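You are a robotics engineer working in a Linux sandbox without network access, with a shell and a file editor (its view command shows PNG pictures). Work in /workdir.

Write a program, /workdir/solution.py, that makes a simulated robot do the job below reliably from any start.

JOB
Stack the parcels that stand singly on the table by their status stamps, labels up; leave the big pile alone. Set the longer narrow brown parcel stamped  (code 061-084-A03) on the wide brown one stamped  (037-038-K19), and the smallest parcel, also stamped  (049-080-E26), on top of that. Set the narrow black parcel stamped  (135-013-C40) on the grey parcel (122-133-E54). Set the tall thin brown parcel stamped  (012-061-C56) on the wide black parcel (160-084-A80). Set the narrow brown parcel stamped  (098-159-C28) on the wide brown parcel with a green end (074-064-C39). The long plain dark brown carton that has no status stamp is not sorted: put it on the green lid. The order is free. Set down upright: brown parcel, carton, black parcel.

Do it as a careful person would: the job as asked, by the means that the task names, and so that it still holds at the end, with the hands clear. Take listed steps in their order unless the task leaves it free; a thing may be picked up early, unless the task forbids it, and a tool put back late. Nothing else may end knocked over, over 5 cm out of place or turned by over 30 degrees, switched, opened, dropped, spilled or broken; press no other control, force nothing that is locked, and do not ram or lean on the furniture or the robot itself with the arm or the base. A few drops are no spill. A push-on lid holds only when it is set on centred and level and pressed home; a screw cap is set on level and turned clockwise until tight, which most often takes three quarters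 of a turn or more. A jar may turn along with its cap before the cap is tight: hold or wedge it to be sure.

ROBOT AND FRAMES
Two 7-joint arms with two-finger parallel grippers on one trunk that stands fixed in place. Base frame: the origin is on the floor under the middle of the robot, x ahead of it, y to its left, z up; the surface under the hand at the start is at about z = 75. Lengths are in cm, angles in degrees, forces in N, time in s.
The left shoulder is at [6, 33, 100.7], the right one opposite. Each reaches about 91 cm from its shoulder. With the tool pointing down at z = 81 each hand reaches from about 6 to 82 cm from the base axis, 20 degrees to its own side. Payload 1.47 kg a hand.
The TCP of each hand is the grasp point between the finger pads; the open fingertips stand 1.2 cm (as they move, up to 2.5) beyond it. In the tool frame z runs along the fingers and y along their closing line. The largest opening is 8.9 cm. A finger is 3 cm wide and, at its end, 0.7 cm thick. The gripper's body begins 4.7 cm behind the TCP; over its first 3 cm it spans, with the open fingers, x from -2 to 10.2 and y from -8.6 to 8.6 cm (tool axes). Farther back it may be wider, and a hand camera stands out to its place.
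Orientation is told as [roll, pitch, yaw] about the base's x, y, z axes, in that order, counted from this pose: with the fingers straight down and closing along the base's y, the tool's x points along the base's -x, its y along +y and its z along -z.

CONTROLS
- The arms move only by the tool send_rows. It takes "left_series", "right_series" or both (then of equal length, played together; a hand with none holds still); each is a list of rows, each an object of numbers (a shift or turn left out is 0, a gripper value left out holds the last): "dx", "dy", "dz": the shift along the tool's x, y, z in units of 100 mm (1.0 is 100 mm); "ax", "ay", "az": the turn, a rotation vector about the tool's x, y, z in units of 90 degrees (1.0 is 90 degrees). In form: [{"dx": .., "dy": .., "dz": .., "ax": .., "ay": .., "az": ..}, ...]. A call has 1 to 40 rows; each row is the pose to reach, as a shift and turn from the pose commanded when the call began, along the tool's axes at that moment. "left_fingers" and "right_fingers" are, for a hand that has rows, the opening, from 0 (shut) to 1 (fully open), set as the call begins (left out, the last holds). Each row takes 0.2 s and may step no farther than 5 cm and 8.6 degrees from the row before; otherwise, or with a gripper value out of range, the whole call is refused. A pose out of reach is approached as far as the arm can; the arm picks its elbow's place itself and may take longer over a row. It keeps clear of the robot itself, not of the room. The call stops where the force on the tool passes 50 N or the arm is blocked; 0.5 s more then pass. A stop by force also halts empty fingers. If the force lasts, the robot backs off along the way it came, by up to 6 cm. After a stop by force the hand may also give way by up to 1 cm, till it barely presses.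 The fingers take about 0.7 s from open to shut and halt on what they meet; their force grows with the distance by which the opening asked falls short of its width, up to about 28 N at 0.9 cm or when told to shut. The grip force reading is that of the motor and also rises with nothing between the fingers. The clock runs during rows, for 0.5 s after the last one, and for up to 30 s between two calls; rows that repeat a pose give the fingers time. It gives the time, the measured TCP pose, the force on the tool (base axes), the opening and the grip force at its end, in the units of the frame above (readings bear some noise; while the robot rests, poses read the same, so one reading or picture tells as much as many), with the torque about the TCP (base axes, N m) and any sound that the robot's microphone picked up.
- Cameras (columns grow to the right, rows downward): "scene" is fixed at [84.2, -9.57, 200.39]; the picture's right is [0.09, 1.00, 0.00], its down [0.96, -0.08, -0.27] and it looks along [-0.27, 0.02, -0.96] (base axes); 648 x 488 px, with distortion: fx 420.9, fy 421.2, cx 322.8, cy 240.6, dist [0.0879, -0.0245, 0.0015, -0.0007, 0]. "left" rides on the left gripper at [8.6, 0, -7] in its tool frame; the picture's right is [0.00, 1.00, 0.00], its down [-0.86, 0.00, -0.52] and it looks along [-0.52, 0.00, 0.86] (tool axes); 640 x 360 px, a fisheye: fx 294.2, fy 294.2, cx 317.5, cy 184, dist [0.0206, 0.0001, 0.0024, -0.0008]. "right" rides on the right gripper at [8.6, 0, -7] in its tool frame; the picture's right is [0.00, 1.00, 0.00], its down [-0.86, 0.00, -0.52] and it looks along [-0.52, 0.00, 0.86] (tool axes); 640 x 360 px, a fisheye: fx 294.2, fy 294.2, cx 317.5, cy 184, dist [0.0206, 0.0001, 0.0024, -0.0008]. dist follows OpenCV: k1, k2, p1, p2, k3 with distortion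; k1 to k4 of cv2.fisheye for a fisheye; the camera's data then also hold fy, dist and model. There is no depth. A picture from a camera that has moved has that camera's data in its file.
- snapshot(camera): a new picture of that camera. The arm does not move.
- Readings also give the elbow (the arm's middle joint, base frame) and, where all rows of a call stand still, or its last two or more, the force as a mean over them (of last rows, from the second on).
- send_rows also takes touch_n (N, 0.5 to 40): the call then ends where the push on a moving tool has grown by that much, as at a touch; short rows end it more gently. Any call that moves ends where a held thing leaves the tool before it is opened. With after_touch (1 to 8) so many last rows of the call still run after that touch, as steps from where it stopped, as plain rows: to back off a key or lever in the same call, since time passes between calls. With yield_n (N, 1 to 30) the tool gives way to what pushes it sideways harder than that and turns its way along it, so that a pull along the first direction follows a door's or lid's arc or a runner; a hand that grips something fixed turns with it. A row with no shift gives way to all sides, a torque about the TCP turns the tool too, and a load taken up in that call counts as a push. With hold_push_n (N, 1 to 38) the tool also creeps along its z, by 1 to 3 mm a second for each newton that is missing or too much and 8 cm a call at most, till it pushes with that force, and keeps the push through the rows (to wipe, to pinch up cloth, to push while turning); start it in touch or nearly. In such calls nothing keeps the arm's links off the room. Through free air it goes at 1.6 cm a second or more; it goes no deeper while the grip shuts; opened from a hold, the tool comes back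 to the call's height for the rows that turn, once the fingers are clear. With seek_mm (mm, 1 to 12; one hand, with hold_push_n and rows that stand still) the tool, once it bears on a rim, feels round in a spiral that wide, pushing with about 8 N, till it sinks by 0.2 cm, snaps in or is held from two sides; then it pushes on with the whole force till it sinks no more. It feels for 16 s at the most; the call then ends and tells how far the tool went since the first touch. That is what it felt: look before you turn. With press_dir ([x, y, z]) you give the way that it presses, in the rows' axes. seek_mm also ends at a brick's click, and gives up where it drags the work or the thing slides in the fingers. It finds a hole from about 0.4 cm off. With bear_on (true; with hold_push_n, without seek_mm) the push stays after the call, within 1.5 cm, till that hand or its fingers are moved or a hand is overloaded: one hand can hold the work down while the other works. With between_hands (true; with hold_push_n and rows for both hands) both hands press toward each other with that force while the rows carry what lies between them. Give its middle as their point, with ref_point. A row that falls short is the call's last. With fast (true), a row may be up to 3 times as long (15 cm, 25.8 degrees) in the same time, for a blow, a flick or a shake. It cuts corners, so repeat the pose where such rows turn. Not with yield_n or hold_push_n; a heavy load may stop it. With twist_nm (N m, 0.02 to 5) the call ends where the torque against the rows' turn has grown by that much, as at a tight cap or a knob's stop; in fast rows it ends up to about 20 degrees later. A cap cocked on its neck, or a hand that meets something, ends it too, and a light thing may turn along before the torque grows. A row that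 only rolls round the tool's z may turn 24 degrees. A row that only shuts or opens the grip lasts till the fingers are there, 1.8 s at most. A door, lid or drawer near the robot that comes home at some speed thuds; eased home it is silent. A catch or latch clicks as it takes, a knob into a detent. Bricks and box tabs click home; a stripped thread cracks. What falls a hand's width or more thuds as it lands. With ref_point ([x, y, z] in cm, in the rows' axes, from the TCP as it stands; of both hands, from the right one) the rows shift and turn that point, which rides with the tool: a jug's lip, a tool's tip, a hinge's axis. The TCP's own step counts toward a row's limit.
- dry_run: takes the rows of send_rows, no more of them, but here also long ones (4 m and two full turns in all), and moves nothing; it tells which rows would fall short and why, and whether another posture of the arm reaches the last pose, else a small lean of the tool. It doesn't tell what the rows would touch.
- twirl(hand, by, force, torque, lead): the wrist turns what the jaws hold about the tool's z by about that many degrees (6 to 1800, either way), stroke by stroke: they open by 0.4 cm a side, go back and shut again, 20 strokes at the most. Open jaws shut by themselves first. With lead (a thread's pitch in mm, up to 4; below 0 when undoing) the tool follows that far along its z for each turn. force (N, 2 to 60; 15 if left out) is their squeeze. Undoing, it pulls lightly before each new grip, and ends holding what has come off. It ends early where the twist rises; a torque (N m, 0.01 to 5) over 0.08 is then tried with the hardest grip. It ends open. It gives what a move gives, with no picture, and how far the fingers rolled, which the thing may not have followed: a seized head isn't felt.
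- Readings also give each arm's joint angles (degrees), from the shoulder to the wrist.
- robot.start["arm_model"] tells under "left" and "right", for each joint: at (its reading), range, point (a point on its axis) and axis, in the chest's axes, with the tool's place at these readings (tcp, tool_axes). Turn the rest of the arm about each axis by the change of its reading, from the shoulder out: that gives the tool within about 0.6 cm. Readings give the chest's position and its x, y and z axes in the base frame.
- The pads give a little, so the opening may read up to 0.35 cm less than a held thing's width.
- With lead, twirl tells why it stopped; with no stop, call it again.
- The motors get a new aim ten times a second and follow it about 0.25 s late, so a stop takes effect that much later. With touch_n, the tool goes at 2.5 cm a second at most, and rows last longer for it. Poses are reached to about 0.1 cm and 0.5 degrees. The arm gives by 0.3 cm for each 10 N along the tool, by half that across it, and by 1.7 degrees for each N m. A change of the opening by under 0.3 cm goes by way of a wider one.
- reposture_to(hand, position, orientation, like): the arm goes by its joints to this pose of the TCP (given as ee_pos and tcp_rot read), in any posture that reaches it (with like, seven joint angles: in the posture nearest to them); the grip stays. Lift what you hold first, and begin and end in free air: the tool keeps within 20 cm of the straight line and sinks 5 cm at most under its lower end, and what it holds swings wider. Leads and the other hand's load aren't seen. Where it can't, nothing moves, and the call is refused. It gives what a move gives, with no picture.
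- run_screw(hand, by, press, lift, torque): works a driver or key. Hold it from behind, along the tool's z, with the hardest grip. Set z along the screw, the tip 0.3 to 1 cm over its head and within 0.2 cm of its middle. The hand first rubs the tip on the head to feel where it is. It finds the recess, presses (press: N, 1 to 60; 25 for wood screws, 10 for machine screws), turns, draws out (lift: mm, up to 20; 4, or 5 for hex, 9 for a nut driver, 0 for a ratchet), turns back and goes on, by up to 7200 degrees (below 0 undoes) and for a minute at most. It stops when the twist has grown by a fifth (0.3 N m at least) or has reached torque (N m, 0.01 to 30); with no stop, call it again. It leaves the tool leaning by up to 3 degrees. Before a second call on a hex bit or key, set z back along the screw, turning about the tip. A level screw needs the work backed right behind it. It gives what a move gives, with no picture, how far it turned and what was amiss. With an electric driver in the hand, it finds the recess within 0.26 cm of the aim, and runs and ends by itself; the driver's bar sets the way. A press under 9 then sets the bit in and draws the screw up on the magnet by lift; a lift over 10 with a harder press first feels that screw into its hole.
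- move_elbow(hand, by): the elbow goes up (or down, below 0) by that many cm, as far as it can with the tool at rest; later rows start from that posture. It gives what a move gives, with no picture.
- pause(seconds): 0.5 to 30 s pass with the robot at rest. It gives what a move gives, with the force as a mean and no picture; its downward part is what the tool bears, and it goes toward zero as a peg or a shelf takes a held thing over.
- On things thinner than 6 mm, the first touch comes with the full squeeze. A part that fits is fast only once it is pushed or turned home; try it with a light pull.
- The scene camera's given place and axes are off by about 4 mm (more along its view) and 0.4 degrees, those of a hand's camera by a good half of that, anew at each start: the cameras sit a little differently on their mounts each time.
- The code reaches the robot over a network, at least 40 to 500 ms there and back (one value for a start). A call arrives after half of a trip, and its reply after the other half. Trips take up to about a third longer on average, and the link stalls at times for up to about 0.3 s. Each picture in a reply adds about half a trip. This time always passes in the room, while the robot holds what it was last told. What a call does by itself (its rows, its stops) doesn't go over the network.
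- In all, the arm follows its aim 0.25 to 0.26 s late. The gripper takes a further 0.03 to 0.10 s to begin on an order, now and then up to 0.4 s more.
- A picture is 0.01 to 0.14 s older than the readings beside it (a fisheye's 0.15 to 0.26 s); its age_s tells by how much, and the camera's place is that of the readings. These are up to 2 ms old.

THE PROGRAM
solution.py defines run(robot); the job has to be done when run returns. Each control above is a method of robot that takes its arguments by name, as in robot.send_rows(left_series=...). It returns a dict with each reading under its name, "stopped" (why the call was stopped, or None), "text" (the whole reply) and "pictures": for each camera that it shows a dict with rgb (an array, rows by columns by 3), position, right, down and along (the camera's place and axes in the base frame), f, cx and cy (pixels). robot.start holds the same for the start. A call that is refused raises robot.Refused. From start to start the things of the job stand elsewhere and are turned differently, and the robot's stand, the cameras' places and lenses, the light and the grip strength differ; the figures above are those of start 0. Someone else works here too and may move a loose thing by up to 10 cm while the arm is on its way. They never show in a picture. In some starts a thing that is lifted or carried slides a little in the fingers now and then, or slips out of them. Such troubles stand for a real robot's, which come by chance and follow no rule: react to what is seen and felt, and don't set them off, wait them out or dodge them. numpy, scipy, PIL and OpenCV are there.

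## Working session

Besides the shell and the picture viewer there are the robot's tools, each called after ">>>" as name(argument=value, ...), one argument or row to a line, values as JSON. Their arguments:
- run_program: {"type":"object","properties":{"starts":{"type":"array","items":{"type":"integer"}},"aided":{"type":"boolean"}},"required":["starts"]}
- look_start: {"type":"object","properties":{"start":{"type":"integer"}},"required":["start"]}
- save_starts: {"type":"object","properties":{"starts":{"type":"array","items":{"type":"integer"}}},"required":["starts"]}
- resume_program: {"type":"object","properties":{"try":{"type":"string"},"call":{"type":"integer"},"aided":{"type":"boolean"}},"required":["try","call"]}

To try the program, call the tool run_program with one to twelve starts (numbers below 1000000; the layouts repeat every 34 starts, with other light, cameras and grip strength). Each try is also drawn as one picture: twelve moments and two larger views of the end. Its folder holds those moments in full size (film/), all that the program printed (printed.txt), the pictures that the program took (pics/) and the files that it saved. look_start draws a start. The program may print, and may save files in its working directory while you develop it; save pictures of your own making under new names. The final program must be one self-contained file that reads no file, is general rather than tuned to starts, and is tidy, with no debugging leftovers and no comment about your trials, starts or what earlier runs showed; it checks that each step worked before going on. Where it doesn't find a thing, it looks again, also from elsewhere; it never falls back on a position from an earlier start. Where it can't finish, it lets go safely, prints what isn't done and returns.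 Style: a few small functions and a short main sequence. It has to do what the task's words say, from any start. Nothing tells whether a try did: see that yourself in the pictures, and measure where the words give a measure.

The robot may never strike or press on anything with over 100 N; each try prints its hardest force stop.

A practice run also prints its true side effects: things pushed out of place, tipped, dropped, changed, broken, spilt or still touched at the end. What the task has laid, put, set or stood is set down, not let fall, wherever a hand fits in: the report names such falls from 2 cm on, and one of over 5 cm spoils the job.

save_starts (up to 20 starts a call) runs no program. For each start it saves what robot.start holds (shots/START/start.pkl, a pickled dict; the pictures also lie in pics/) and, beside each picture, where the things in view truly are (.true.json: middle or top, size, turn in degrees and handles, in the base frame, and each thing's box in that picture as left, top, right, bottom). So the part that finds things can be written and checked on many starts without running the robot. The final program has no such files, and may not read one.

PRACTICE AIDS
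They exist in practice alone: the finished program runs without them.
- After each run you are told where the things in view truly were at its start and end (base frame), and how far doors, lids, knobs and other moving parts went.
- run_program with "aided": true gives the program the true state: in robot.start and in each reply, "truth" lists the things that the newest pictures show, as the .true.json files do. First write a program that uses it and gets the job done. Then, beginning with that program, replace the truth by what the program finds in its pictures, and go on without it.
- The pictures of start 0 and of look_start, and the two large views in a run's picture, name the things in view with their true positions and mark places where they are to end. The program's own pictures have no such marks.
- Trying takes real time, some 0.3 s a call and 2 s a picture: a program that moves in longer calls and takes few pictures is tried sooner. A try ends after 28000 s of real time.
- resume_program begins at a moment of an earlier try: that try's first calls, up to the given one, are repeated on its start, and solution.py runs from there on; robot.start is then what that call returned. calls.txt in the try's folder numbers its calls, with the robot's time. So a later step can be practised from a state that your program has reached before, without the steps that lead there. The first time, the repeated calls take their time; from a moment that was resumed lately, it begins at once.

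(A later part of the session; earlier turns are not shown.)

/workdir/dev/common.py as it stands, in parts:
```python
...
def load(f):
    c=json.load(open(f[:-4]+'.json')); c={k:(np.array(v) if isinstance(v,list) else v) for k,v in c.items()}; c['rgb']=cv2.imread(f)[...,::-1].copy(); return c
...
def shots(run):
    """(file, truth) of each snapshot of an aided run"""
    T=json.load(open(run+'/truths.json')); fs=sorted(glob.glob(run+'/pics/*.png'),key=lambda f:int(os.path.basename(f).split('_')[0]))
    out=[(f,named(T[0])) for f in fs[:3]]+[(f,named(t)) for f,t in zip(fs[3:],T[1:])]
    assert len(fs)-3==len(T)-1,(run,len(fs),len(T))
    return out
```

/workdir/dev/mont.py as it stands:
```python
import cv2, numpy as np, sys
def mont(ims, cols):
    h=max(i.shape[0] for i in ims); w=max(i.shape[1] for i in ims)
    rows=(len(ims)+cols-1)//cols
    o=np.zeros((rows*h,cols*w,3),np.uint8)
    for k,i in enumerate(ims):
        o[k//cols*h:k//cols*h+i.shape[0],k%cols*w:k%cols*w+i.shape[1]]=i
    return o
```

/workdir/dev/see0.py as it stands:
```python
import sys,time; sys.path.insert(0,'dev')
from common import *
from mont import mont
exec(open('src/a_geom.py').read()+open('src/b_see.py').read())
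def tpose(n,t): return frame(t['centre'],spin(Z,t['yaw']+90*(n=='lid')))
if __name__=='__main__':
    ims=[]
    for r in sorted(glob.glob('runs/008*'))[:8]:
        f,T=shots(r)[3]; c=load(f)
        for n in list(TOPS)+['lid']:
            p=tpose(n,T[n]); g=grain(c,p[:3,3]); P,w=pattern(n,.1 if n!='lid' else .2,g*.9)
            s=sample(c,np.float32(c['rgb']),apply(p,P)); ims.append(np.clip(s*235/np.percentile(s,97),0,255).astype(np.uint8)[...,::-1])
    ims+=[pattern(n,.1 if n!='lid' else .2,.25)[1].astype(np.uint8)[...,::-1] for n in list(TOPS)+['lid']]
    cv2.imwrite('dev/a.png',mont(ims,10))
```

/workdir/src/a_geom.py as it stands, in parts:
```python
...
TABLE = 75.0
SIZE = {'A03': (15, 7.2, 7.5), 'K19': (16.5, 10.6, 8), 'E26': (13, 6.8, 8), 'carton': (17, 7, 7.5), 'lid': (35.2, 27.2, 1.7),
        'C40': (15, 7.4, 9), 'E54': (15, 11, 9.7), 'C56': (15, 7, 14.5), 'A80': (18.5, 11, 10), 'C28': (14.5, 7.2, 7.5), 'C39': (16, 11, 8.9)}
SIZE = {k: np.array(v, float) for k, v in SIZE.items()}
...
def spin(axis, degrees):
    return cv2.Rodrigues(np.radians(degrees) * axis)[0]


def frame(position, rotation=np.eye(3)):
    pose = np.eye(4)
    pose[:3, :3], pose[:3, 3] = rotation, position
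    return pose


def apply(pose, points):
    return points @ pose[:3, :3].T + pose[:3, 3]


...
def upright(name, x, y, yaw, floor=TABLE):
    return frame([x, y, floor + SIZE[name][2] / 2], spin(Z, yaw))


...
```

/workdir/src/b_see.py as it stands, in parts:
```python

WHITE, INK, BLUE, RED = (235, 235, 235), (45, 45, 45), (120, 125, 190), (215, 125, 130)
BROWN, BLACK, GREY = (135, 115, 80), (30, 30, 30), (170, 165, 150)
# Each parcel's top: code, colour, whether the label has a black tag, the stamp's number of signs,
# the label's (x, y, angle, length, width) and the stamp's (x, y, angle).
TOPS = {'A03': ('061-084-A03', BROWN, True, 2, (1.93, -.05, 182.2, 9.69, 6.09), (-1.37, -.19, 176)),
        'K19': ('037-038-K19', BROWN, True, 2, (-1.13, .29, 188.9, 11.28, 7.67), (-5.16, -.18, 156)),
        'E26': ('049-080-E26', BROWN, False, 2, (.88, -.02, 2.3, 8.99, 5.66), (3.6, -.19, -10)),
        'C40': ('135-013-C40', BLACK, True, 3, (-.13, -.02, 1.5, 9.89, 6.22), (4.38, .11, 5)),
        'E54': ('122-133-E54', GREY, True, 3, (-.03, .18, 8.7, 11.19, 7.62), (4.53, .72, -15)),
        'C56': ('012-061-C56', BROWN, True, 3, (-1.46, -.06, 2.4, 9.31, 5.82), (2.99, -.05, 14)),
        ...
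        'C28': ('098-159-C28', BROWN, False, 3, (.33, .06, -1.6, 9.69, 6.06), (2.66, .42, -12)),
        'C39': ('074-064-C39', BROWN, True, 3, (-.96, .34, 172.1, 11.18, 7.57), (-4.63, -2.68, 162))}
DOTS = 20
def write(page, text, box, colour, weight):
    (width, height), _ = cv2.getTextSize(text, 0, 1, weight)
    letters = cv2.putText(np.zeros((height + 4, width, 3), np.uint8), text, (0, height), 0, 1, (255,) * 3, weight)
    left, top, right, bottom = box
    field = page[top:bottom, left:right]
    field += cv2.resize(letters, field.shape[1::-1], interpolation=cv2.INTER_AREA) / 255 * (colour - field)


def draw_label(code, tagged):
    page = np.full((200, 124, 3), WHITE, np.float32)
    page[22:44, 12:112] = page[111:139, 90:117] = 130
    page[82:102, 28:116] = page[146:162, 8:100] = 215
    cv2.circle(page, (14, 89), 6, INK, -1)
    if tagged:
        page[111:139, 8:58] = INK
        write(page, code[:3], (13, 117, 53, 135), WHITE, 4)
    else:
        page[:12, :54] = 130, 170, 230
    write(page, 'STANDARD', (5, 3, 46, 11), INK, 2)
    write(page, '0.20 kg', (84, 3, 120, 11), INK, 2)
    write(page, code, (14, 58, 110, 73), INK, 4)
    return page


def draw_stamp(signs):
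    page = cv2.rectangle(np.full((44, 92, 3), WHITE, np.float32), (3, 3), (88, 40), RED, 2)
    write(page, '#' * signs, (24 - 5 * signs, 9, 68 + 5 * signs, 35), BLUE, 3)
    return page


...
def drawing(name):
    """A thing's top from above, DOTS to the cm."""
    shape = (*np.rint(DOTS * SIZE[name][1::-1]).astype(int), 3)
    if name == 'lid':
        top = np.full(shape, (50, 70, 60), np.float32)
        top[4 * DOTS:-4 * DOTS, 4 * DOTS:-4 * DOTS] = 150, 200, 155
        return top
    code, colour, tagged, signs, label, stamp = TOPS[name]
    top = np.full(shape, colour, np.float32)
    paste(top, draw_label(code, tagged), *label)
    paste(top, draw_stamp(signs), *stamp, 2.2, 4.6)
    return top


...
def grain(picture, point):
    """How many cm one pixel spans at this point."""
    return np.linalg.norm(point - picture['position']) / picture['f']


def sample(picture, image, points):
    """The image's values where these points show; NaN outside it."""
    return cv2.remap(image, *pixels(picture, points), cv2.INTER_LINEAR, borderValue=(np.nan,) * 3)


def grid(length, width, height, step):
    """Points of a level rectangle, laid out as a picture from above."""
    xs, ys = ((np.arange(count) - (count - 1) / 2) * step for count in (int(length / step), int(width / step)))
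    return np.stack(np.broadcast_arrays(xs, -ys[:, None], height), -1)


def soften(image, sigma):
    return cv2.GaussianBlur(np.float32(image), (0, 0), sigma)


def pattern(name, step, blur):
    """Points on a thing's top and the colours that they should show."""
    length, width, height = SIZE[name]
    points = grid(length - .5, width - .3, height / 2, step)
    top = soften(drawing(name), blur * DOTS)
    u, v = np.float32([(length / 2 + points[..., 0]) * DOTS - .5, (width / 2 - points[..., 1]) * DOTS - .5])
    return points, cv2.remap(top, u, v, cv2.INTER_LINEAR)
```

View /workdir/dev/a.png

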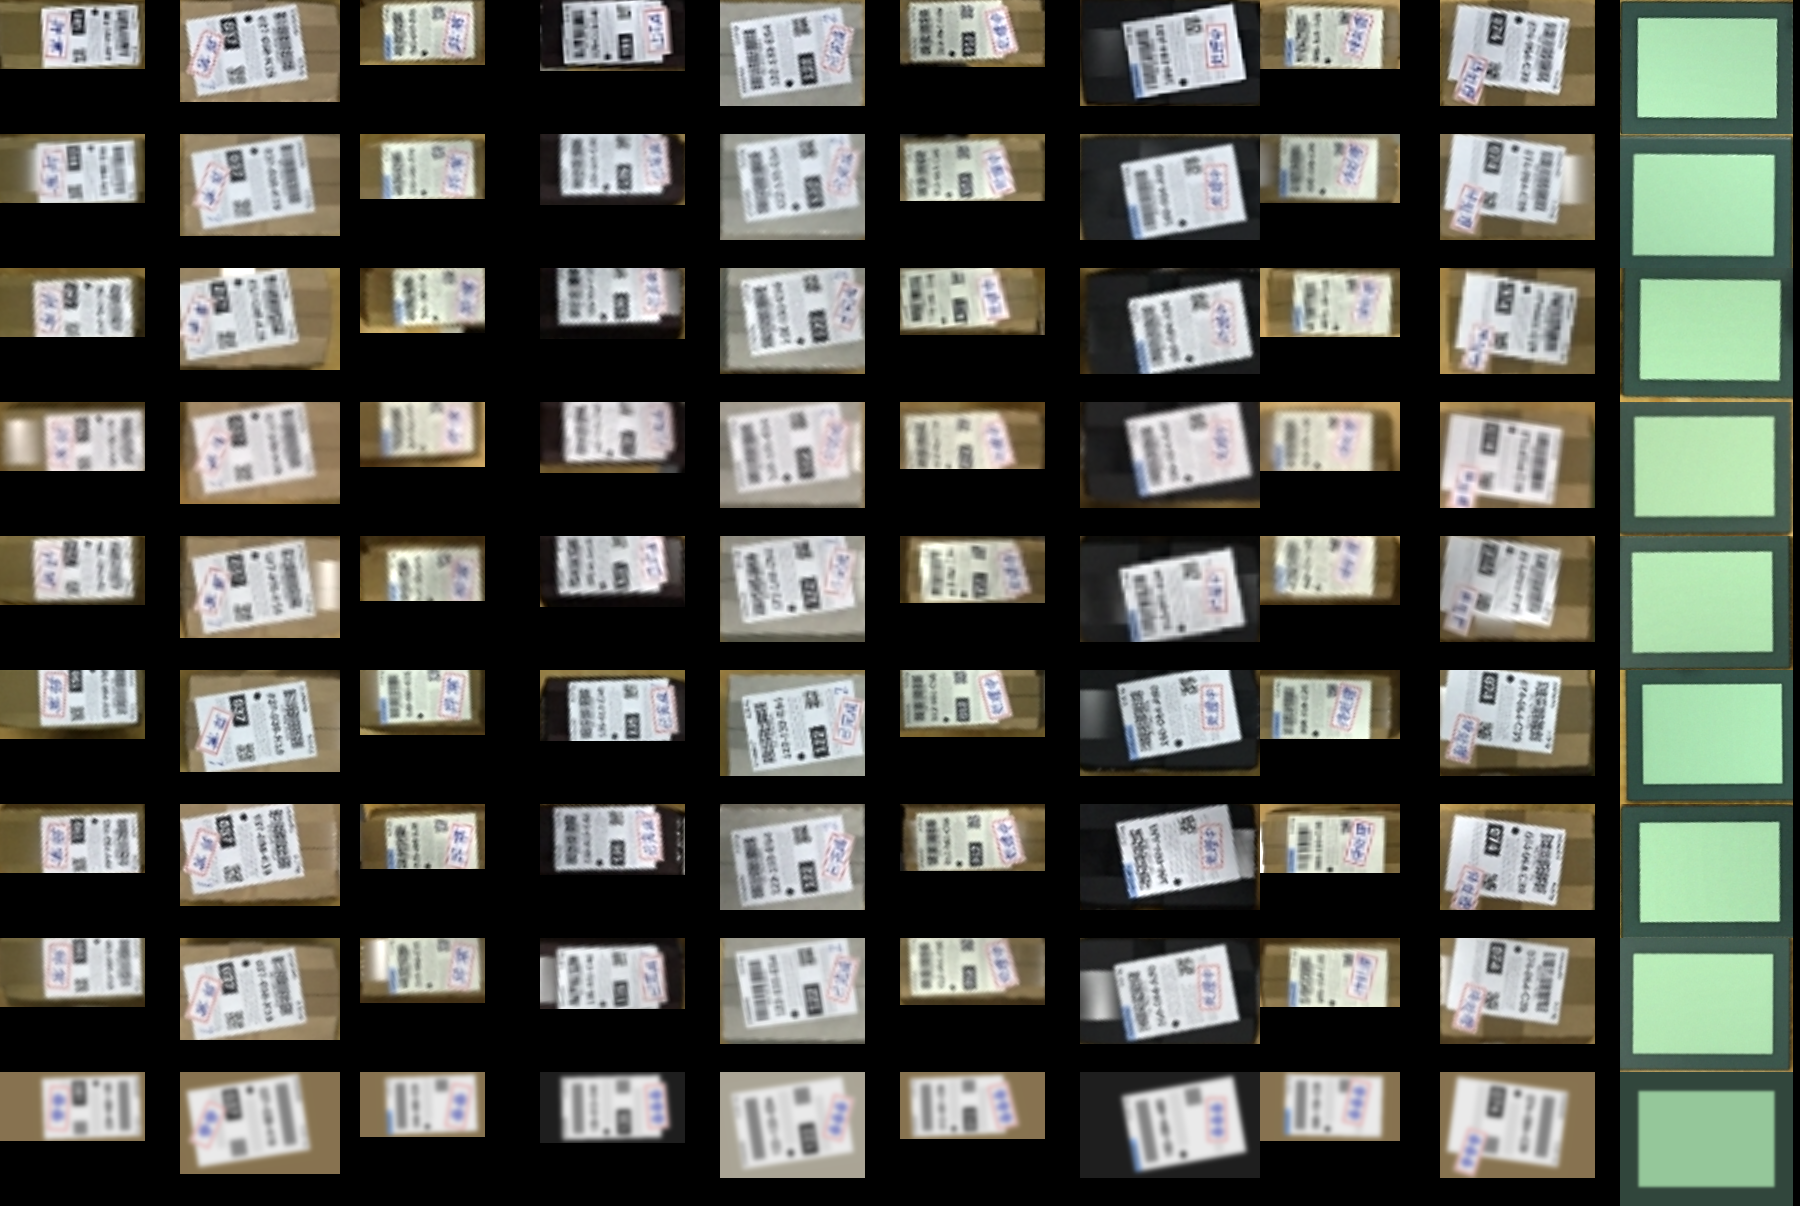

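```bash
cd /workdir && python - <<'EOF'
s=open('src/b_see.py').read()
s=s.replace("top[4 * DOTS:-4 * DOTS, 4 * DOTS:-4 * DOTS] = 150, 200, 155","top[72:-72, 72:-72] = 170, 225, 175").replace("(50, 70, 60)","(55, 78, 70)")
i=s.index('def pattern')
s=s[:i]+'''def pattern(name, step, blur):
    """Points on and just round a thing's label or panel, and the colours that they should show."""
    top, half = drawing(name), SIZE[name][:2] / 2
    left, upper, width, height = np.array(cv2.boundingRect(np.uint8(top[..., 1] > 200))) / DOTS
    margin = 2.5 if name == 'lid' else .7
    low, high = np.maximum([left - margin, upper - margin], .15), np.minimum([left + width + margin, upper + height + margin], 2 * half - .15)
    points = grid(*(high - low), SIZE[name][2] / 2, step) + [*((low + high) / 2 - half) * [1, -1], 0]
    spots = np.float32((points[..., :2] * [1, -1] + half) * DOTS - .5)
    return points, cv2.remap(soften(top, blur * DOTS), spots, None, cv2.INTER_LINEAR)


def standard(values):
    values = values - values.mean(0)
    return values / (np.linalg.norm(values, axis=0) + 1e-6)


def nudged(pose, change):
    """The pose shifted by x, y, turned about the upright, raised and tipped; a turn of 1 is 10 degrees."""
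    x, y, yaw, z, roll, pitch = np.pad(change, (0, 6 - len(change)))
    return frame(pose[:3, 3] + [x, y, z], cv2.Rodrigues(np.radians([roll, pitch, yaw]) * 10)[0] @ pose[:3, :3])


def fit_top(picture, name, pose, freedoms=3):
    """Fits the drawing of a thing's top to the picture; gives (likeness, pose)."""
    span = grain(picture, pose[:3, 3])
    for blur in (.6, max(.15, .8 * span)):
        points, wanted = pattern(name, blur * (2 if name == 'lid' else 1), np.hypot(blur, .6 * span))
        image = soften(picture['rgb'], blur / span)
        inside = ~np.isnan(sample(picture, image, apply(pose, points))[..., 0])
        if inside.mean() < .7:
            return 0, pose
        wanted = standard(wanted[inside])

        def misfit(change):
            seen = sample(picture, image, apply(nudged(pose, change), points), cv2.BORDER_REPLICATE)
            return (standard(seen[inside]) - wanted).ravel()

        change = np.zeros(freedoms)
        for _ in range(8):
            now = misfit(change)
            slopes = [(misfit(change + tick) - now) / (blur / 4) for tick in blur / 4 * np.eye(freedoms)]
            change -= np.clip(np.linalg.lstsq(np.transpose(slopes), now, rcond=None)[0], -.7, .7)
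        likeness, pose = 1 - (misfit(change) ** 2).sum() / 6, nudged(pose, change)
    return likeness, pose


def scan(picture, image, name, points, wanted, middle, reach, floor):
    """The few upright poses within reach of the middle at which the image is most like the wanted one."""
    step = points[0, 1, 0] - points[0, 0, 0]
    count = int(reach / step)
    area = grid(*(np.array(wanted.shape[1::-1]) + 2 * count + .5) * step, 0, step) + points.mean((0, 1))
    shifts = grid(*[(2 * count + 1.5) * step] * 2, 0, step)
    peaks = []
    for yaw in range(0, 360 if name in TOPS else 180, 10):
        pose = upright(name, *middle, yaw, floor)
        likeness = cv2.matchTemplate(np.nan_to_num(sample(picture, image, apply(pose, area))), wanted, cv2.TM_CCOEFF_NORMED)
        likeness[(np.linalg.norm(shifts, axis=-1) > reach) | (likeness < cv2.dilate(likeness, np.ones((9, 9))))] = 0
        for row, column in zip(*np.nonzero(likeness > max(.3, .7 * likeness.max()))):
            peaks.append((likeness[row, column], pose @ frame(shifts[row, column])))
    poses = []
    for _, pose in sorted(peaks, key=lambda peak: -peak[0])[:200]:
        if all(np.linalg.norm((pose - other)[:3, 3]) > 3 or pose[:3, 0] @ other[:3, 0] < .8 for other in poses):
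            poses.append(pose)
    return poses[:5]


def search_top(picture, name, middle, reach, floor):
    step = 1.5 if name == 'lid' else .5
    points, wanted = pattern(name, step, step)
    image = soften(picture['rgb'], .8 * step / grain(picture, [*middle, floor]))
    return [fit_top(picture, name, pose) for pose in scan(picture, image, name, points, wanted, middle, reach, floor)]
'''
s=s.replace("def sample(picture, image, points):","def sample(picture, image, points, border=cv2.BORDER_CONSTANT):").replace("cv2.INTER_LINEAR, borderValue","cv2.INTER_LINEAR, borderMode=border, borderValue")
open('src/b_see.py','w').write(s)
EOF
cat > dev/see1.py <<'EOF'
from see0 import *
cv2.setNumThreads(1)
data=[(r[-2:],load(shots(r)[3][0]),shots(r)[3][1]) for r in sorted(glob.glob('runs/00[78]*'))]
for tag,c,T in data[int(sys.argv[1])::2]:
    t0=time.time(); out=[]
    for n in list(TOPS)+['lid']:
        p=tpose(n,T[n]); R=search_top(c,n,(60,-5),70,TABLE)
        ok=lambda q:np.linalg.norm((p-q)[:3,3])<2.5 and (abs if n=='lid' else float)(p[:3,0]@q[:3,0])>.98
        g=max([l for l,q in R if ok(q)],default=0); b,q=max([(l,q) for l,q in R if not ok(q)],default=(0,p),key=lambda x:x[0])
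        who=[m for m in T if np.linalg.norm(T[m]['centre'][:2]-q[:2,3])<7]
        out.append('%s %2.0f/%2.0f%-3s'%(n,100*g,100*b,who[0][:3] if who else '?'))
    print(tag,' '.join(out),'%.0fs'%(time.time()-t0),flush=True)
EOF
export OMP_NUM_THREADS=1; python dev/see1.py 0 > /tmp/o0 & python dev/see1.py 1 > /tmp/o1; wait; cat /tmp/o0 /tmp/o1
```

```text
t1 A03 95/82C40 K19 96/91C39 E26 93/77E26 C40 97/91A03 E54 93/84K19 C56 88/91C40 A80 96/90A80 C28 92/83E26 C39 97/84E54 lid 99/54?   13s
13 A03 95/80C56 K19 92/87E54 E26  0/76C28 C40 97/91C56 E54 93/86K19 C56 96/90C40 A80 97/89A80 C28 94/77A03 C39 88/83K19 lid 100/54?   14s
t3 A03 90/86C40 K19 96/91C39 E26 94/87C28 C40 97/90C56 E54 82/84K19 C56 94/89C40 A80 98/93A80 C28 94/85E26 C39 95/89K19 lid 99/61?   11s
t6 A03 94/75C28 K19 90/87C39 E26 88/85C28 C40  0/92A03 E54 84/82K19 C56 88/87A03 A80 97/95A80 C28 95/83E26 C39 94/80A80 lid 99/58?   11s
34 A03 95/77C40 K19 95/89C39 E26 93/78C28 C40 96/87A03 E54 94/84K19 C56 85/91C40 A80 99/91A80 C28 95/82E26 C39 95/90K19 lid 99/38?   13s
36 A03 95/74C40 K19 87/90C39 E26 90/84C28 C40 89/93A03 E54 91/80K19 C56 88/89C40 A80 99/94A80 C28 93/78E26 C39 96/83A80 lid 100/52?   13s
38 A03 94/78C56 K19 93/88A80 E26  0/82C28 C40 93/93A03 E54 90/82K19 C56 90/91C40 A80 99/93A80 C28 95/77A03 C39 86/83K19 lid 100/64?   11s
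40 A03 95/76C28 K19 95/89C39 E26 91/82C28 C40 94/91A03 E54 88/85K19 C56 92/90C40 A80 96/92A80 C28 94/82E26 C39 95/85K19 lid 100/48?   10s
42 A03 95/81C56 K19 96/92C39 E26  0/70?   C40 96/91A03 E54 94/85K19 C56 94/90C40 A80 99/93A80 C28 87/80A03 C39 96/89K19 lid 100/69?   10s
44 A03 95/76C40 K19 94/91C39 E26 92/85C28 C40 95/93A03 E54 94/87K19 C56 89/92C40 A80 98/92A80 C28 94/83E26 C39 95/89K19 lid 100/58?   10s
11 A03 95/79C56 K19 95/90C39 E26 93/82C28 C40 97/90C56 E54 92/85K19 C56 95/92C40 A80 99/93A80 C28 94/81E26 C39 96/86K19 lid 100/50?   14s
t2 A03 95/74C28 K19 94/90C39 E26 94/78C28 C40 91/91A03 E54 91/86K19 C56 89/87A03 A80 99/93A80 C28 95/81E26 C39 96/84K19 lid 100/53E54 13s
t5 A03 95/81C40 K19 96/88C39 E26 94/62?   C40 97/91A03 E54 91/83K19 C56 89/90C40 A80 99/91A80 C28 92/83E26 C39 92/88K19 lid 99/51?   12s
t9 A03 95/78C56 K19 95/90C39 E26 95/84C28 C40 92/93A03 E54 92/87K19 C56 94/92C40 A80 99/94A80 C28 96/91E26 C39 96/85K19 lid 99/71?   12s
35 A03 92/81C40 K19 96/89E54 E26 92/75E26 C40 96/95A03 E54 94/83K19 C56 89/91A03 A80 99/93A80 C28 90/85E26 C39 89/84K19 lid 99/54?   12s
37 A03 94/86C40 K19 96/91C39 E26 94/86C28 C40 97/91C56 E54 91/83K19 C56 94/90C40 A80 99/94A80 C28 95/86E26 C39 95/90K19 lid 100/51?   11s
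39 A03 95/81C40 K19 95/89C39 E26 94/72C28 C40 98/90A03 E54 92/84K19 C56 89/91C40 A80 99/91A80 C28 93/83E26 C39 92/87K19 lid 99/52?   10s
41 A03 95/82C40 K19 96/89E54 E26  0/83C28 C40 94/92A03 E54 93/81K19 C56 94/88C40 A80 97/91A80 C28 94/78A03 C39 91/88K19 lid 100/54lid 10s
43 A03 94/79C56 K19 87/89E54 E26 94/84C28 C40 89/90A03 E54 94/82K19 C56 95/87A03 A80 99/93A80 C28 94/85E26 C39 83/83E54 lid 100/65?   10s
45 A03 96/79C56 K19 95/90C39 E26 87/80C28 C40 97/90C56 E54 92/82K19 C56 95/91C40 A80 99/92A80 C28 93/80E26 C39 96/85K19 lid 99/57?   10s
```

```bash
cd /workdir && cat > dev/see2.py <<'EOF'
from see0 import *
cv2.setNumThreads(1)
data=[(r[-2:],load(shots(r)[3][0]),shots(r)[3][1]) for r in sorted(glob.glob('runs/00[78]*'))]
def lab(n):
    x,y,a=TOPS[n][4][:3]; return frame([x,y,SIZE[n][2]/2],spin(Z,a))
out=[]
for tag,c,T in data[int(sys.argv[1])::2]:
    for j in TOPS:
        L=fit_top(c,j,tpose(j,T[j]))[1]@lab(j)
        for i in TOPS:
            for flip in (0,180):
                Q=L@frame([0,0,0],spin(Z,flip)); ray=Q[:3,3]-c['position']; Q[:3,3]+=ray*(SIZE[i][2]-SIZE[j][2])/ray[2]
                l,p=fit_top(c,i,Q@np.linalg.inv(lab(i)))
                P=grid(SIZE[i][0]-.4,SIZE[i][1]-.3,SIZE[i][2]/2,.2)
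                out.append((tag,j,i,flip,l,grain(c,p[:3,3]),sample(c,np.float32(c['rgb']),apply(p,P)).astype(np.float16)))
pickle.dump(out,open('/tmp/p%s.pkl'%sys.argv[1],'wb'))
EOF
export OMP_NUM_THREADS=1; time (python dev/see2.py 0 & python dev/see2.py 1; wait)
cat > dev/see3.py <<'EOF'
from see0 import *
D=pickle.load(open('/tmp/p0.pkl','rb'))+pickle.load(open('/tmp/p1.pkl','rb'))
@functools.cache
def W(i,b):
    P=grid(SIZE[i][0]-.4,SIZE[i][1]-.3,0,.2); spots=np.float32((P[...,:2]*[1,-1]+SIZE[i][:2]/2)*DOTS-.5)
    return cv2.remap(soften(drawing(i),b*DOTS),spots,None,cv2.INTER_LINEAR)
@functools.cache
def M(i,grow):
    m=np.uint8(W(i,.03)[...,1]>190); h=np.zeros_like(m); cv2.fillConvexPoly(h,cv2.convexHull(cv2.findNonZero(m)),1)
    k=cv2.getStructuringElement(cv2.MORPH_ELLIPSE,(2*abs(grow)+1,)*2)
    return (cv2.dilate(h,k) if grow>0 else cv2.erode(h,k,borderValue=0))>0
def ncc(a,b): return 1-((standard(a)-standard(b))**2).sum()/6
def joint(a,b):
    a=a/a.mean(0);b=b/b.mean(0); a=a-1;b=b-1; return (a*b).sum()/np.sqrt((a*a).sum()*(b*b).sum())
def scores(i,g,s):
    s=np.float32(s); b=round(float(np.hypot(.2,.8*g)),2); w=W(i,b); s=soften(s,1); o={}
    o['in']=ncc(s[M(i,-2)],w[M(i,-2)])
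    s2=s/s[M(i,-2)].mean(0)*w[M(i,-2)].mean(0)
    for gr in (3,20):
      for c in (20,35):
        r=((s2-w)[M(i,gr)]**2).mean(1); o['rob%d_%d'%(gr,c)]=1-(r/(r+c*c)).mean()
    hp=lambda a:a-soften(a,4)
    o['hp']=ncc(hp(s)[M(i,2)],hp(w)[M(i,2)])
    ch=lambda a:(a@np.array([[1/3,1,-.5],[1/3,-1,-.5],[1/3,0,1]])*[1,3,3])
    a,bb=ch(s2)[M(i,-2)],ch(w)[M(i,-2)]; a=a-a.mean(0); bb=bb-bb.mean(0); o['col']=(a*bb).sum()/np.sqrt((a*a).sum()*(bb*bb).sum())
    o['mix']=(o['in']+o['rob20_35'])/2; o['mix2']=(o['col']+o['rob3_35'])/2
    return o
R=[(tag,j,i,flip,dict(scores(i,g,s),old=l)) for tag,j,i,flip,l,g,s in D]
for k in R[0][4]:
    tr={(t,j):o[k] for t,j,i,f,o in R if i==j and not f}
    wr=[(o[k],t,j,i,f) for t,j,i,f,o in R if i!=j or f]
    m1=sorted((tr[t,j]-v,j,i,f) for v,t,j,i,f in wr); m2=sorted((tr[t,i]-v,j,i,f) for v,t,j,i,f in wr)
    print('%-9s true min %.2f med %.2f | wrong max %.2f | same place %.2f %.2f %s | same templ %.2f %.2f %s'%(k,min(tr.values()),np.median(list(tr.values())),max(wr)[0],m1[0][0],m1[20][0],m1[0][1:],m2[0][0],m2[20][0],m2[0][1:]))
EOF
python dev/see3.py
```

```text
in        true min 0.33 med 0.91 | wrong max 0.94 | same place -0.04 0.01 ('C40', 'C56', 0) | same templ -0.38 -0.03 ('C28', 'E26', 0)
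rob3_20   true min 0.55 med 0.76 | wrong max 0.76 | same place -0.05 0.03 ('C40', 'C56', 0) | same templ -0.12 -0.00 ('K19', 'C39', 0)
rob3_35   true min 0.71 med 0.88 | wrong max 0.88 | same place -0.04 0.03 ('C40', 'C56', 0) | same templ -0.08 0.02 ('K19', 'C39', 0)
rob20_20  true min 0.53 med 0.72 | wrong max 0.73 | same place 0.01 0.06 ('C40', 'C56', 0) | same templ -0.07 0.02 ('C28', 'E26', 0)
rob20_35  true min 0.69 med 0.86 | wrong max 0.84 | same place -0.00 0.05 ('C40', 'C56', 0) | same templ -0.05 0.02 ('C28', 'E26', 0)
hp        true min 0.80 med 0.93 | wrong max 0.90 | same place 0.01 0.05 ('C40', 'C56', 0) | same templ 0.00 0.05 ('E54', 'K19', 0)
col       true min 0.66 med 0.86 | wrong max 0.88 | same place 0.01 0.05 ('C40', 'C56', 0) | same templ -0.14 0.06 ('C56', 'C40', 0)
mix       true min 0.54 med 0.88 | wrong max 0.86 | same place -0.01 0.05 ('C40', 'C56', 0) | same templ -0.19 0.03 ('C28', 'E26', 0)
mix2      true min 0.69 med 0.87 | wrong max 0.82 | same place -0.01 0.08 ('C40', 'C56', 0) | same templ -0.06 0.05 ('C56', 'C40', 0)
old       true min 0.65 med 0.94 | wrong max 0.95 | same place -0.02 0.02 ('A03', 'C40', 0) | same templ -0.12 -0.01 ('A03', 'C40', 0)
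real	1m23.970s
user	2m23.251s
sys	0m16.940s
```

```bash
cd /workdir && cat > dev/see4.py <<'EOF'
from see0 import *
D=pickle.load(open('/tmp/p0.pkl','rb'))+pickle.load(open('/tmp/p1.pkl','rb'))
rows=[]
for i in TOPS:
    S=[(l,g,np.float32(s)) for t,j,n,f,l,g,s in D if j==n==i and not f]; S.sort(key=lambda x:-x[0]); S=S[:10]
    P=grid(SIZE[i][0]-.4,SIZE[i][1]-.3,0,.2); spots=np.float32((P[...,:2]*[1,-1]+SIZE[i][:2]/2)*DOTS-.5)
    w=cv2.remap(soften(drawing(i),.22*DOTS),spots,None,cv2.INTER_LINEAR); m=w[...,1]>215
    a=np.mean([s/s[m].mean(0)*w[m].mean(0) for l,g,s in S],0)
    print(i,np.median(a[w[...,1]<drawing(i)[0,0,1]+3],0).round(),np.mean([g for l,g,s in S]).round(2))
    rows+=[cv2.resize(np.clip(x,0,255).astype(np.uint8)[...,::-1],None,fx=3.4,fy=3.4,interpolation=cv2.INTER_CUBIC) for x in (a,w,128+2*(a-w))]
cv2.imwrite('dev/a.png',mont(rows,6))
EOF
python dev/see4.py
```

```text
A03 [107.  93.  56.] 0.28
K19 [152. 131.  98.] 0.28
E26 [117.  98.  63.] 0.31
C40 [34. 26. 24.] 0.28
E54 [161. 156. 143.] 0.29
C56 [118. 101.  74.] 0.29
A80 [35. 35. 34.] 0.28
C28 [120. 102.  71.] 0.33
C39 [132. 113.  78.] 0.32
```

View /workdir/dev/a.png

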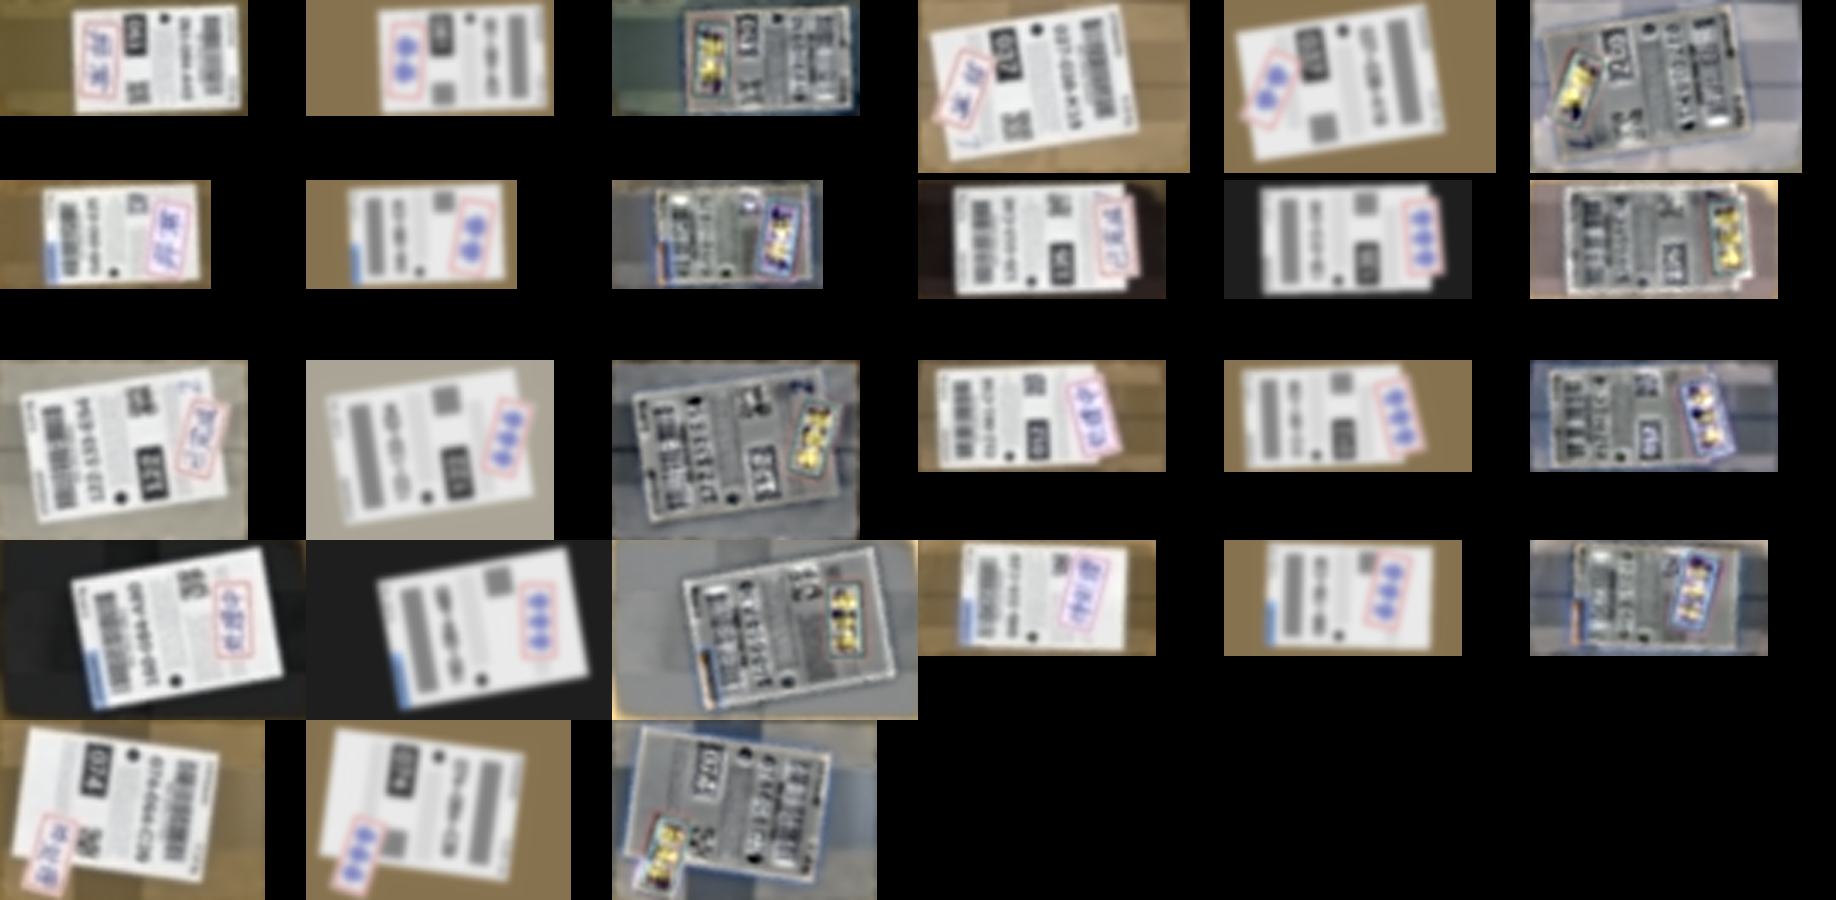

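```bash
cd /workdir && python - <<'EOF'
s=open('src/b_see.py').read()
s=s.replace("""WHITE, INK, BLUE, RED = (235, 235, 235), (45, 45, 45), (120, 125, 190), (215, 125, 130)
BROWN, BLACK, GREY = (135, 115, 80), (30, 30, 30), (170, 165, 150)""","""WHITE, INK, BLUE, RED = (235, 235, 235), (40, 40, 40), (168, 170, 205), (215, 130, 135)
OLIVE, BROWN, TAN, BLACK, GREY = (107, 93, 56), (120, 102, 70), (145, 125, 90), (33, 30, 30), (163, 158, 145)""")
s=s.replace("A03', BROWN","A03', OLIVE").replace("K19', BROWN","K19', TAN").replace("C39', BROWN","C39', TAN")
s=s.replace("page[111:139, 90:117] = 130","page[111:139, 90:117] = 138\n    page[47:53, 40:85] = 180").replace("= 215\n","= 212\n").replace("130, 170, 230","145, 175, 220")
s=s.replace("write(page, code[:3], (13, 117, 53, 135), WHITE, 4)","write(page, code[:3], (13, 116, 53, 136), WHITE, 5)").replace("(5, 3, 46, 11), INK, 2","(5, 3, 46, 11), INK, 3").replace("(84, 3, 120, 11), INK, 2","(84, 3, 120, 11), INK, 3").replace("(14, 58, 110, 73)","(13, 58, 111, 74)")
s=s.replace("""    write(page, '#' * signs, (24 - 5 * signs, 9, 68 + 5 * signs, 35), BLUE, 3)
""","""    for middle in {2: (29, 63), 3: (22, 46, 70)}[signs]:
        page[9:35, middle - 13 + signs:middle + 13 - signs] = BLUE
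""").replace("*stamp, 2.2, 4.6)","*stamp, 2.15, 4.55)")
i=s.index('def pattern')
s=s[:i]+'''def pattern(name, step, blur):
    """Points on a thing's top and the colours that they should show."""
    length, width, height = SIZE[name]
    points = grid(length - .4, width - .2, height / 2, step)
    spots = np.float32((points[..., :2] * [1, -1] + [length / 2, width / 2]) * DOTS - .5)
    return points, cv2.remap(soften(drawing(name), blur * DOTS), spots, None, cv2.INTER_LINEAR)


def detail(patch, sigma):
    """Fine changes of brightness and, weighted more, of hue."""
    return cv2.transform(patch - soften(patch, sigma), np.float32([[1, 1, 1], [3, -3, 0], [-1.5, -1.5, 3]]) / 3)


def nudged(pose, change):
    """The pose shifted by x, y, turned about the upright, raised and tipped; a turn of 1 is 10 degrees."""
    x, y, yaw, z, roll, pitch = np.pad(change, (0, 6 - len(change)))
    return frame(pose[:3, 3] + [x, y, z], cv2.Rodrigues(np.radians([roll, pitch, yaw]) * 10)[0] @ pose[:3, :3])


def fit_top(picture, name, pose, freedoms=3):
    """Fits the drawing of a thing's top to the picture; gives (likeness, pose)."""
    span, scale = grain(picture, pose[:3, 3]), 3 if name == 'lid' else 1
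    for blur in (.5 * scale, max(.15, .7 * span) * scale):
        points, wanted = pattern(name, 1.2 * blur, np.hypot(blur, .6 * span))
        image, bright = soften(picture['rgb'], blur / span), wanted[..., 1] > 175
        inside = ~np.isnan(sample(picture, image, apply(pose, points))[..., 0])
        near = inside & (soften(bright, .5 * scale / blur) > .1)
        if inside[bright].mean() < .7:
            return 0, pose

        def excess(change):
            seen = sample(picture, image, apply(nudged(pose, change), points), cv2.BORDER_REPLICATE)
            return seen * (wanted[bright & inside].mean(0) / (seen[bright & inside].mean(0) + 1)) - wanted

        def misfit(change):
            error = detail(excess(change), 3.5)[near]
            return (error / np.sqrt(1 + (error / 25) ** 2)).ravel()

        change = np.zeros(freedoms)
        for _ in range(8):
            now = misfit(change)
            slopes = [(misfit(change + tick) - now) / (blur / 4) for tick in blur / 4 * np.eye(freedoms)]
            change -= np.clip(np.linalg.lstsq(np.transpose(slopes), now, rcond=None)[0], -.7, .7)
        seen, pose = wanted + excess(change), nudged(pose, change)
    marks, wanted_marks = detail(seen, 3.5)[near].ravel(), detail(wanted, 3.5)[near].ravel()
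    colours = np.mean(1 / (1 + ((seen - wanted)[inside] ** 2).mean(-1) / 30 ** 2))
    return (np.corrcoef(marks, wanted_marks)[0, 1] + colours) / 2, pose


def scan(picture, image, name, points, wanted, middle, reach, floor):
    """The few upright poses within reach of the middle at which the image is most like the wanted one."""
    step = points[0, 1, 0] - points[0, 0, 0]
    count = int(reach / step)
    area = grid(*(np.array(wanted.shape[1::-1]) + 2 * count + .5) * step, SIZE[name][2] / 2, step)
    shifts = grid(*[(2 * count + 1.5) * step] * 2, 0, step)
    peaks = []
    for yaw in range(0, 360 if name in TOPS else 180, 10):
        pose = upright(name, *middle, yaw, floor)
        seen = np.nan_to_num(sample(picture, image, apply(pose, area)))
        likeness = cv2.matchTemplate(detail(seen, 3), detail(wanted, 3), cv2.TM_CCOEFF_NORMED)
        likeness[(np.linalg.norm(shifts, axis=-1) > reach) | (likeness < cv2.dilate(likeness, np.ones((9, 9))))] = 0
        for row, column in zip(*np.nonzero(likeness > max(.3, .7 * likeness.max()))):
            peaks.append((likeness[row, column], pose @ frame(shifts[row, column])))
    poses = []
    for _, pose in sorted(peaks, key=lambda peak: -peak[0])[:200]:
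        if all(np.linalg.norm((pose - other)[:3, 3]) > 3 or pose[:3, 0] @ other[:3, 0] < .8 for other in poses):
            poses.append(pose)
    return poses[:6]


def search_top(picture, name, middle, reach, floor):
    step = 1.5 if name == 'lid' else .5
    points, wanted = pattern(name, step, .9 * step)
    image = soften(picture['rgb'], .7 * step / grain(picture, [*middle, floor]))
    return [fit_top(picture, name, pose) for pose in scan(picture, image, name, points, wanted, middle, reach, floor)]
'''
open('src/b_see.py','w').write(s)
s=open('dev/see1.py').read()
s=s.replace("out.append('%s %2.0f/%2.0f%-3s'%(n,","out.append('%s%s %2.0f/%2.0f%-3s'%(n,([k for k,(l,q) in enumerate(R) if ok(q)]+['-'])[0],").replace("'%s%s %2","'%s#%s %2")
open('dev/see1.py','w').write(s)
EOF
export OMP_NUM_THREADS=1; python dev/see1.py 0 > /tmp/o0 & python dev/see1.py 1 > /tmp/o1; wait; cat /tmp/o0 /tmp/o1
```

```text
t1 A03#0 93/70C28 K19#1 91/81C39 E26#1 90/69E26 C40#0 87/74C56 E54#2 90/76K19 C56#-  0/80A03 A80#0 91/71A80 C28#1 85/76A03 C39#0 88/79K19 lid#0 96/48?   15s
13 A03#0 92/75C28 K19#0 87/74C39 E26#-  0/40?   C40#0 89/74C56 E54#2 89/75K19 C56#0 91/76A03 A80#0 89/63A80 C28#0 89/75A03 C39#0 82/77K19 lid#0 98/54?   14s
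t3 A03#2 86/76C28 K19#0 92/82C39 E26#0 91/79C28 C40#0 89/75C56 E54#3 86/77K19 C56#0 92/79A03 A80#0 91/71A80 C28#0 89/72E26 C39#0 89/83K19 lid#0 97/55?   13s
t6 A03#1 93/79C28 K19#1 88/79C39 E26#0 85/79C28 C40#2 79/76C56 E54#3 84/77K19 C56#3 82/79A03 A80#0 89/76A80 C28#0 92/74A03 C39#0 86/78K19 lid#0 97/56?   13s
34 A03#0 90/72C28 K19#0 90/78C39 E26#0 88/66C28 C40#0 86/71C56 E54#2 89/73K19 C56#0 82/74A03 A80#0 91/68A80 C28#0 88/71A03 C39#0 84/80K19 lid#0 97/48?   15s
36 A03#1 94/76C28 K19#2 87/75C39 E26#0 85/65E26 C40#1 81/78A03 E54#2 88/73K19 C56#2 84/78A03 A80#0 95/61C39 C28#1 88/74A03 C39#0 83/76K19 lid#0 97/60?   14s
38 A03#0 94/77C28 K19#0 87/74C39 E26#0 78/75C28 C40#0 83/77A03 E54#2 88/75K19 C56#2 84/80A03 A80#0 91/70A80 C28#0 90/75A03 C39#0 78/77K19 lid#0 96/60?   12s
40 A03#0 93/75C28 K19#0 89/76C39 E26#0 85/59E26 C40#0 84/72A03 E54#2 86/74K19 C56#1 85/80A03 A80#0 85/68A80 C28#1 88/75A03 C39#0 83/79K19 lid#0 97/37?   14s
42 A03#0 93/71C28 K19#1 91/82C39 E26#-  0/54?   C40#0 89/75C56 E54#2 91/78K19 C56#2 90/81A03 A80#0 94/71A80 C28#0 84/80A03 C39#0 88/82K19 lid#0 97/33?   13s
44 A03#0 92/78C28 K19#0 91/81C39 E26#0 88/67E26 C40#0 87/78A03 E54#3 90/77K19 C56#0 82/77A03 A80#0 89/68A80 C28#0 90/71E26 C39#0 87/82K19 lid#0 97/55?   13s
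11 A03#0 92/76C28 K19#1 89/76C39 E26#0 87/76C28 C40#0 89/76C56 E54#3 87/74K19 C56#0 90/77A03 A80#0 90/67A80 C28#0 89/75A03 C39#0 83/78K19 lid#0 98/49?   16s
t2 A03#1 93/76C28 K19#1 88/76C39 E26#0 88/62E26 C40#2 81/75A03 E54#2 87/74K19 C56#2 85/78A03 A80#0 93/59A80 C28#1 89/73A03 C39#0 82/78K19 lid#0 98/32?   13s
t5 A03#1 93/73C28 K19#0 90/77C39 E26#0 91/65E26 C40#0 88/72A03 E54#2 89/74K19 C56#1 85/81A03 A80#0 94/71A80 C28#1 86/78A03 C39#0 83/79K19 lid#0 97/40?   15s
t9 A03#1 93/77C28 K19#2 90/81C39 E26#0 93/76C28 C40#0 80/78A03 E54#3 89/78K19 C56#1 88/80A03 A80#0 94/71A80 C28#1 91/79E26 C39#0 87/79K19 lid#0 97/65?   13s
35 A03#3 89/68E26 K19#0 91/77C39 E26#2 89/68E26 C40#0 86/77A03 E54#1 90/76K19 C56#3 85/85A03 A80#0 93/73A80 C28#1 83/73E26 C39#0 84/78K19 lid#0 97/43?   13s
37 A03#2 87/79C28 K19#0 93/82C39 E26#0 92/79C28 C40#0 88/75C56 E54#3 90/77K19 C56#0 92/79A03 A80#0 95/73A80 C28#1 91/75A03 C39#0 87/83K19 lid#0 97/56?   14s
39 A03#0 94/72C28 K19#0 90/76C39 E26#1 89/64E26 C40#0 89/71A03 E54#2 89/73K19 C56#4 84/79A03 A80#0 91/68A80 C28#1 87/70E26 C39#0 82/78K19 lid#0 97/43?   12s
41 A03#0 93/76C28 K19#0 91/77C39 E26#3 82/55?   C40#0 84/76C56 E54#2 91/74K19 C56#2 89/82A03 A80#0 88/69A80 C28#0 90/78A03 C39#1 84/81K19 lid#0 96/52?   15s
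43 A03#1 93/76C28 K19#1 86/74C39 E26#0 91/77C28 C40#5 83/75C56 E54#2 90/72K19 C56#0 88/77A03 A80#0 94/64A80 C28#1 87/73A03 C39#0 81/76K19 lid#0 97/50?   14s
45 A03#2 93/75C28 K19#1 89/76C39 E26#4 85/ 0?   C40#0 90/75C56 E54#3 89/74K19 C56#1 90/80A03 A80#0 93/71A80 C28#0 88/78A03 C39#0 84/78K19 lid#0 97/44?   13s
```

```bash
cd /workdir && cat > dev/see5.py <<'EOF'
from see0 import *
cv2.setNumThreads(1)
data=[(r[-2:],load(shots(r)[3][0]),shots(r)[3][1]) for r in sorted(glob.glob('runs/00[78]*'))]
def scan2(picture,name,middle,reach,floor,feats,step=.5):
    points,wanted=pattern(name,step,.8*step); image=soften(picture['rgb'],.6*step/grain(picture,[*middle,floor]))
    count=int(reach/step)
    area = grid(*(np.array(wanted.shape[1::-1]) + 2 * count + .5) * step, SIZE[name][2] / 2, step)
    shifts = grid(*[(2 * count + 1.5) * step] * 2, 0, step); far=np.linalg.norm(shifts,axis=-1)>reach
    peaks={k:[] for k in feats}
    for yaw in range(0,360,10):
        pose = upright(name, *middle, yaw, floor)
        seen = np.nan_to_num(sample(picture, image, apply(pose, area)))
        for k,f in feats.items():
            l=cv2.matchTemplate(f(seen),f(wanted),cv2.TM_CCOEFF_NORMED)
            l[far|(l<cv2.dilate(l,np.ones((9,9))))]=0
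            for row, column in zip(*np.nonzero(l > max(.3, .7 * l.max()))): peaks[k].append((l[row, column], pose @ frame(shifts[row, column])))
    out={}
    for k in feats:
        poses=[]
        for _, pose in sorted(peaks[k], key=lambda peak: -peak[0])[:200]:
            if all(np.linalg.norm((pose - other)[:3, 3]) > 3 or pose[:3, 0] @ other[:3, 0] < .8 for other in poses): poses.append(pose)
        out[k]=poses
    return out
B=lambda a:np.ascontiguousarray(a[...,2]); hp=lambda a,s:a-soften(a,s); G=lambda a:np.ascontiguousarray(a[...,1])
dark=lambda a,k:cv2.morphologyEx(a,cv2.MORPH_BLACKHAT,np.ones((k,k)))
feats={'B':B,'Bhp5':lambda a:hp(B(a),5),'Bhp2':lambda a:hp(B(a),2),'Ghp2':lambda a:hp(G(a),2),'Bhp1':lambda a:hp(B(a),1.2),'bh':lambda a:dark(G(a),5),'bh+':lambda a:np.dstack([dark(G(a),5),.4*B(a)])}
R={k:[] for k in feats}
for tag,c,T in data[int(sys.argv[1])::2]:
    for n in TOPS:
        p=tpose(n,T[n]); ok=lambda q:np.linalg.norm((p-q)[:3,3])<2.8 and (p[:3,0]@q[:3,0])>.96
        for k,P in scan2(c,n,(60,-5),60,TABLE,feats).items(): R[k].append(([i for i,q in enumerate(P) if ok(q)]+[99])[0])
for k in R: print(k,np.bincount(np.minimum(R[k],9),minlength=10),np.reshape(R[k],(-1,9)).max(0))
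EOF
export OMP_NUM_THREADS=1; python dev/see5.py 0 > /tmp/o0 & python dev/see5.py 1 > /tmp/o1; wait; cat /tmp/o0 /tmp/o1
```

```text
B [39  4  9  4  2  3  5  3  4 17] [99 22 99 24 19 99  4 15 25]
Bhp5 [51 11  6  9  4  2  3  0  0  4] [ 6  5 99  6 10 18  1  3  0]
Bhp2 [31 11  9 10  6  1  2  1  4 15] [17 12 99 12 15 99  8 23 11]
Ghp2 [34 14 11  6  6  0  0  0  2 17] [16 14 99 15 12 99 11 99 16]
Bhp1 [22 17  9  9  2  2  5  5  2 17] [ 9  7 99 10 11 99 11 88  7]
bh [ 9  5  6  2  1  2  0  3  0 62] [ 99  12  99  99  17  99  99 121  11]
bh+ [41 17 12  3  0  1  0  0  0 16] [99  5 99 99  2 99  0 38  0]
B [28 10  6  2  3  3  4  2  3 29] [99 99 99 99 39 30 13 18 39]
Bhp5 [31 22  7  4  8  2  1  0  0 15] [24 26 76 30 41 31 29 28 28]
Bhp2 [20 18  5 10  0  0  2  1  2 32] [26 18 49 30 27 30 21 21 22]
Ghp2 [26 14  8  6  2  1  1  1  2 29] [25 18 27 99 22 28 19 99 24]
Bhp1 [19 12  8  8  5  4  1  2  0 31] [21 13 25 99 13 28 10 35 15]
bh [ 6  9  1  0  1  1  1  1  1 69] [99 33 99 99 21 99 99 99 99]
bh+ [39 20  7  1  1  2  0  0  0 20] [99  1 99 99  1  2  0 34  5]
```

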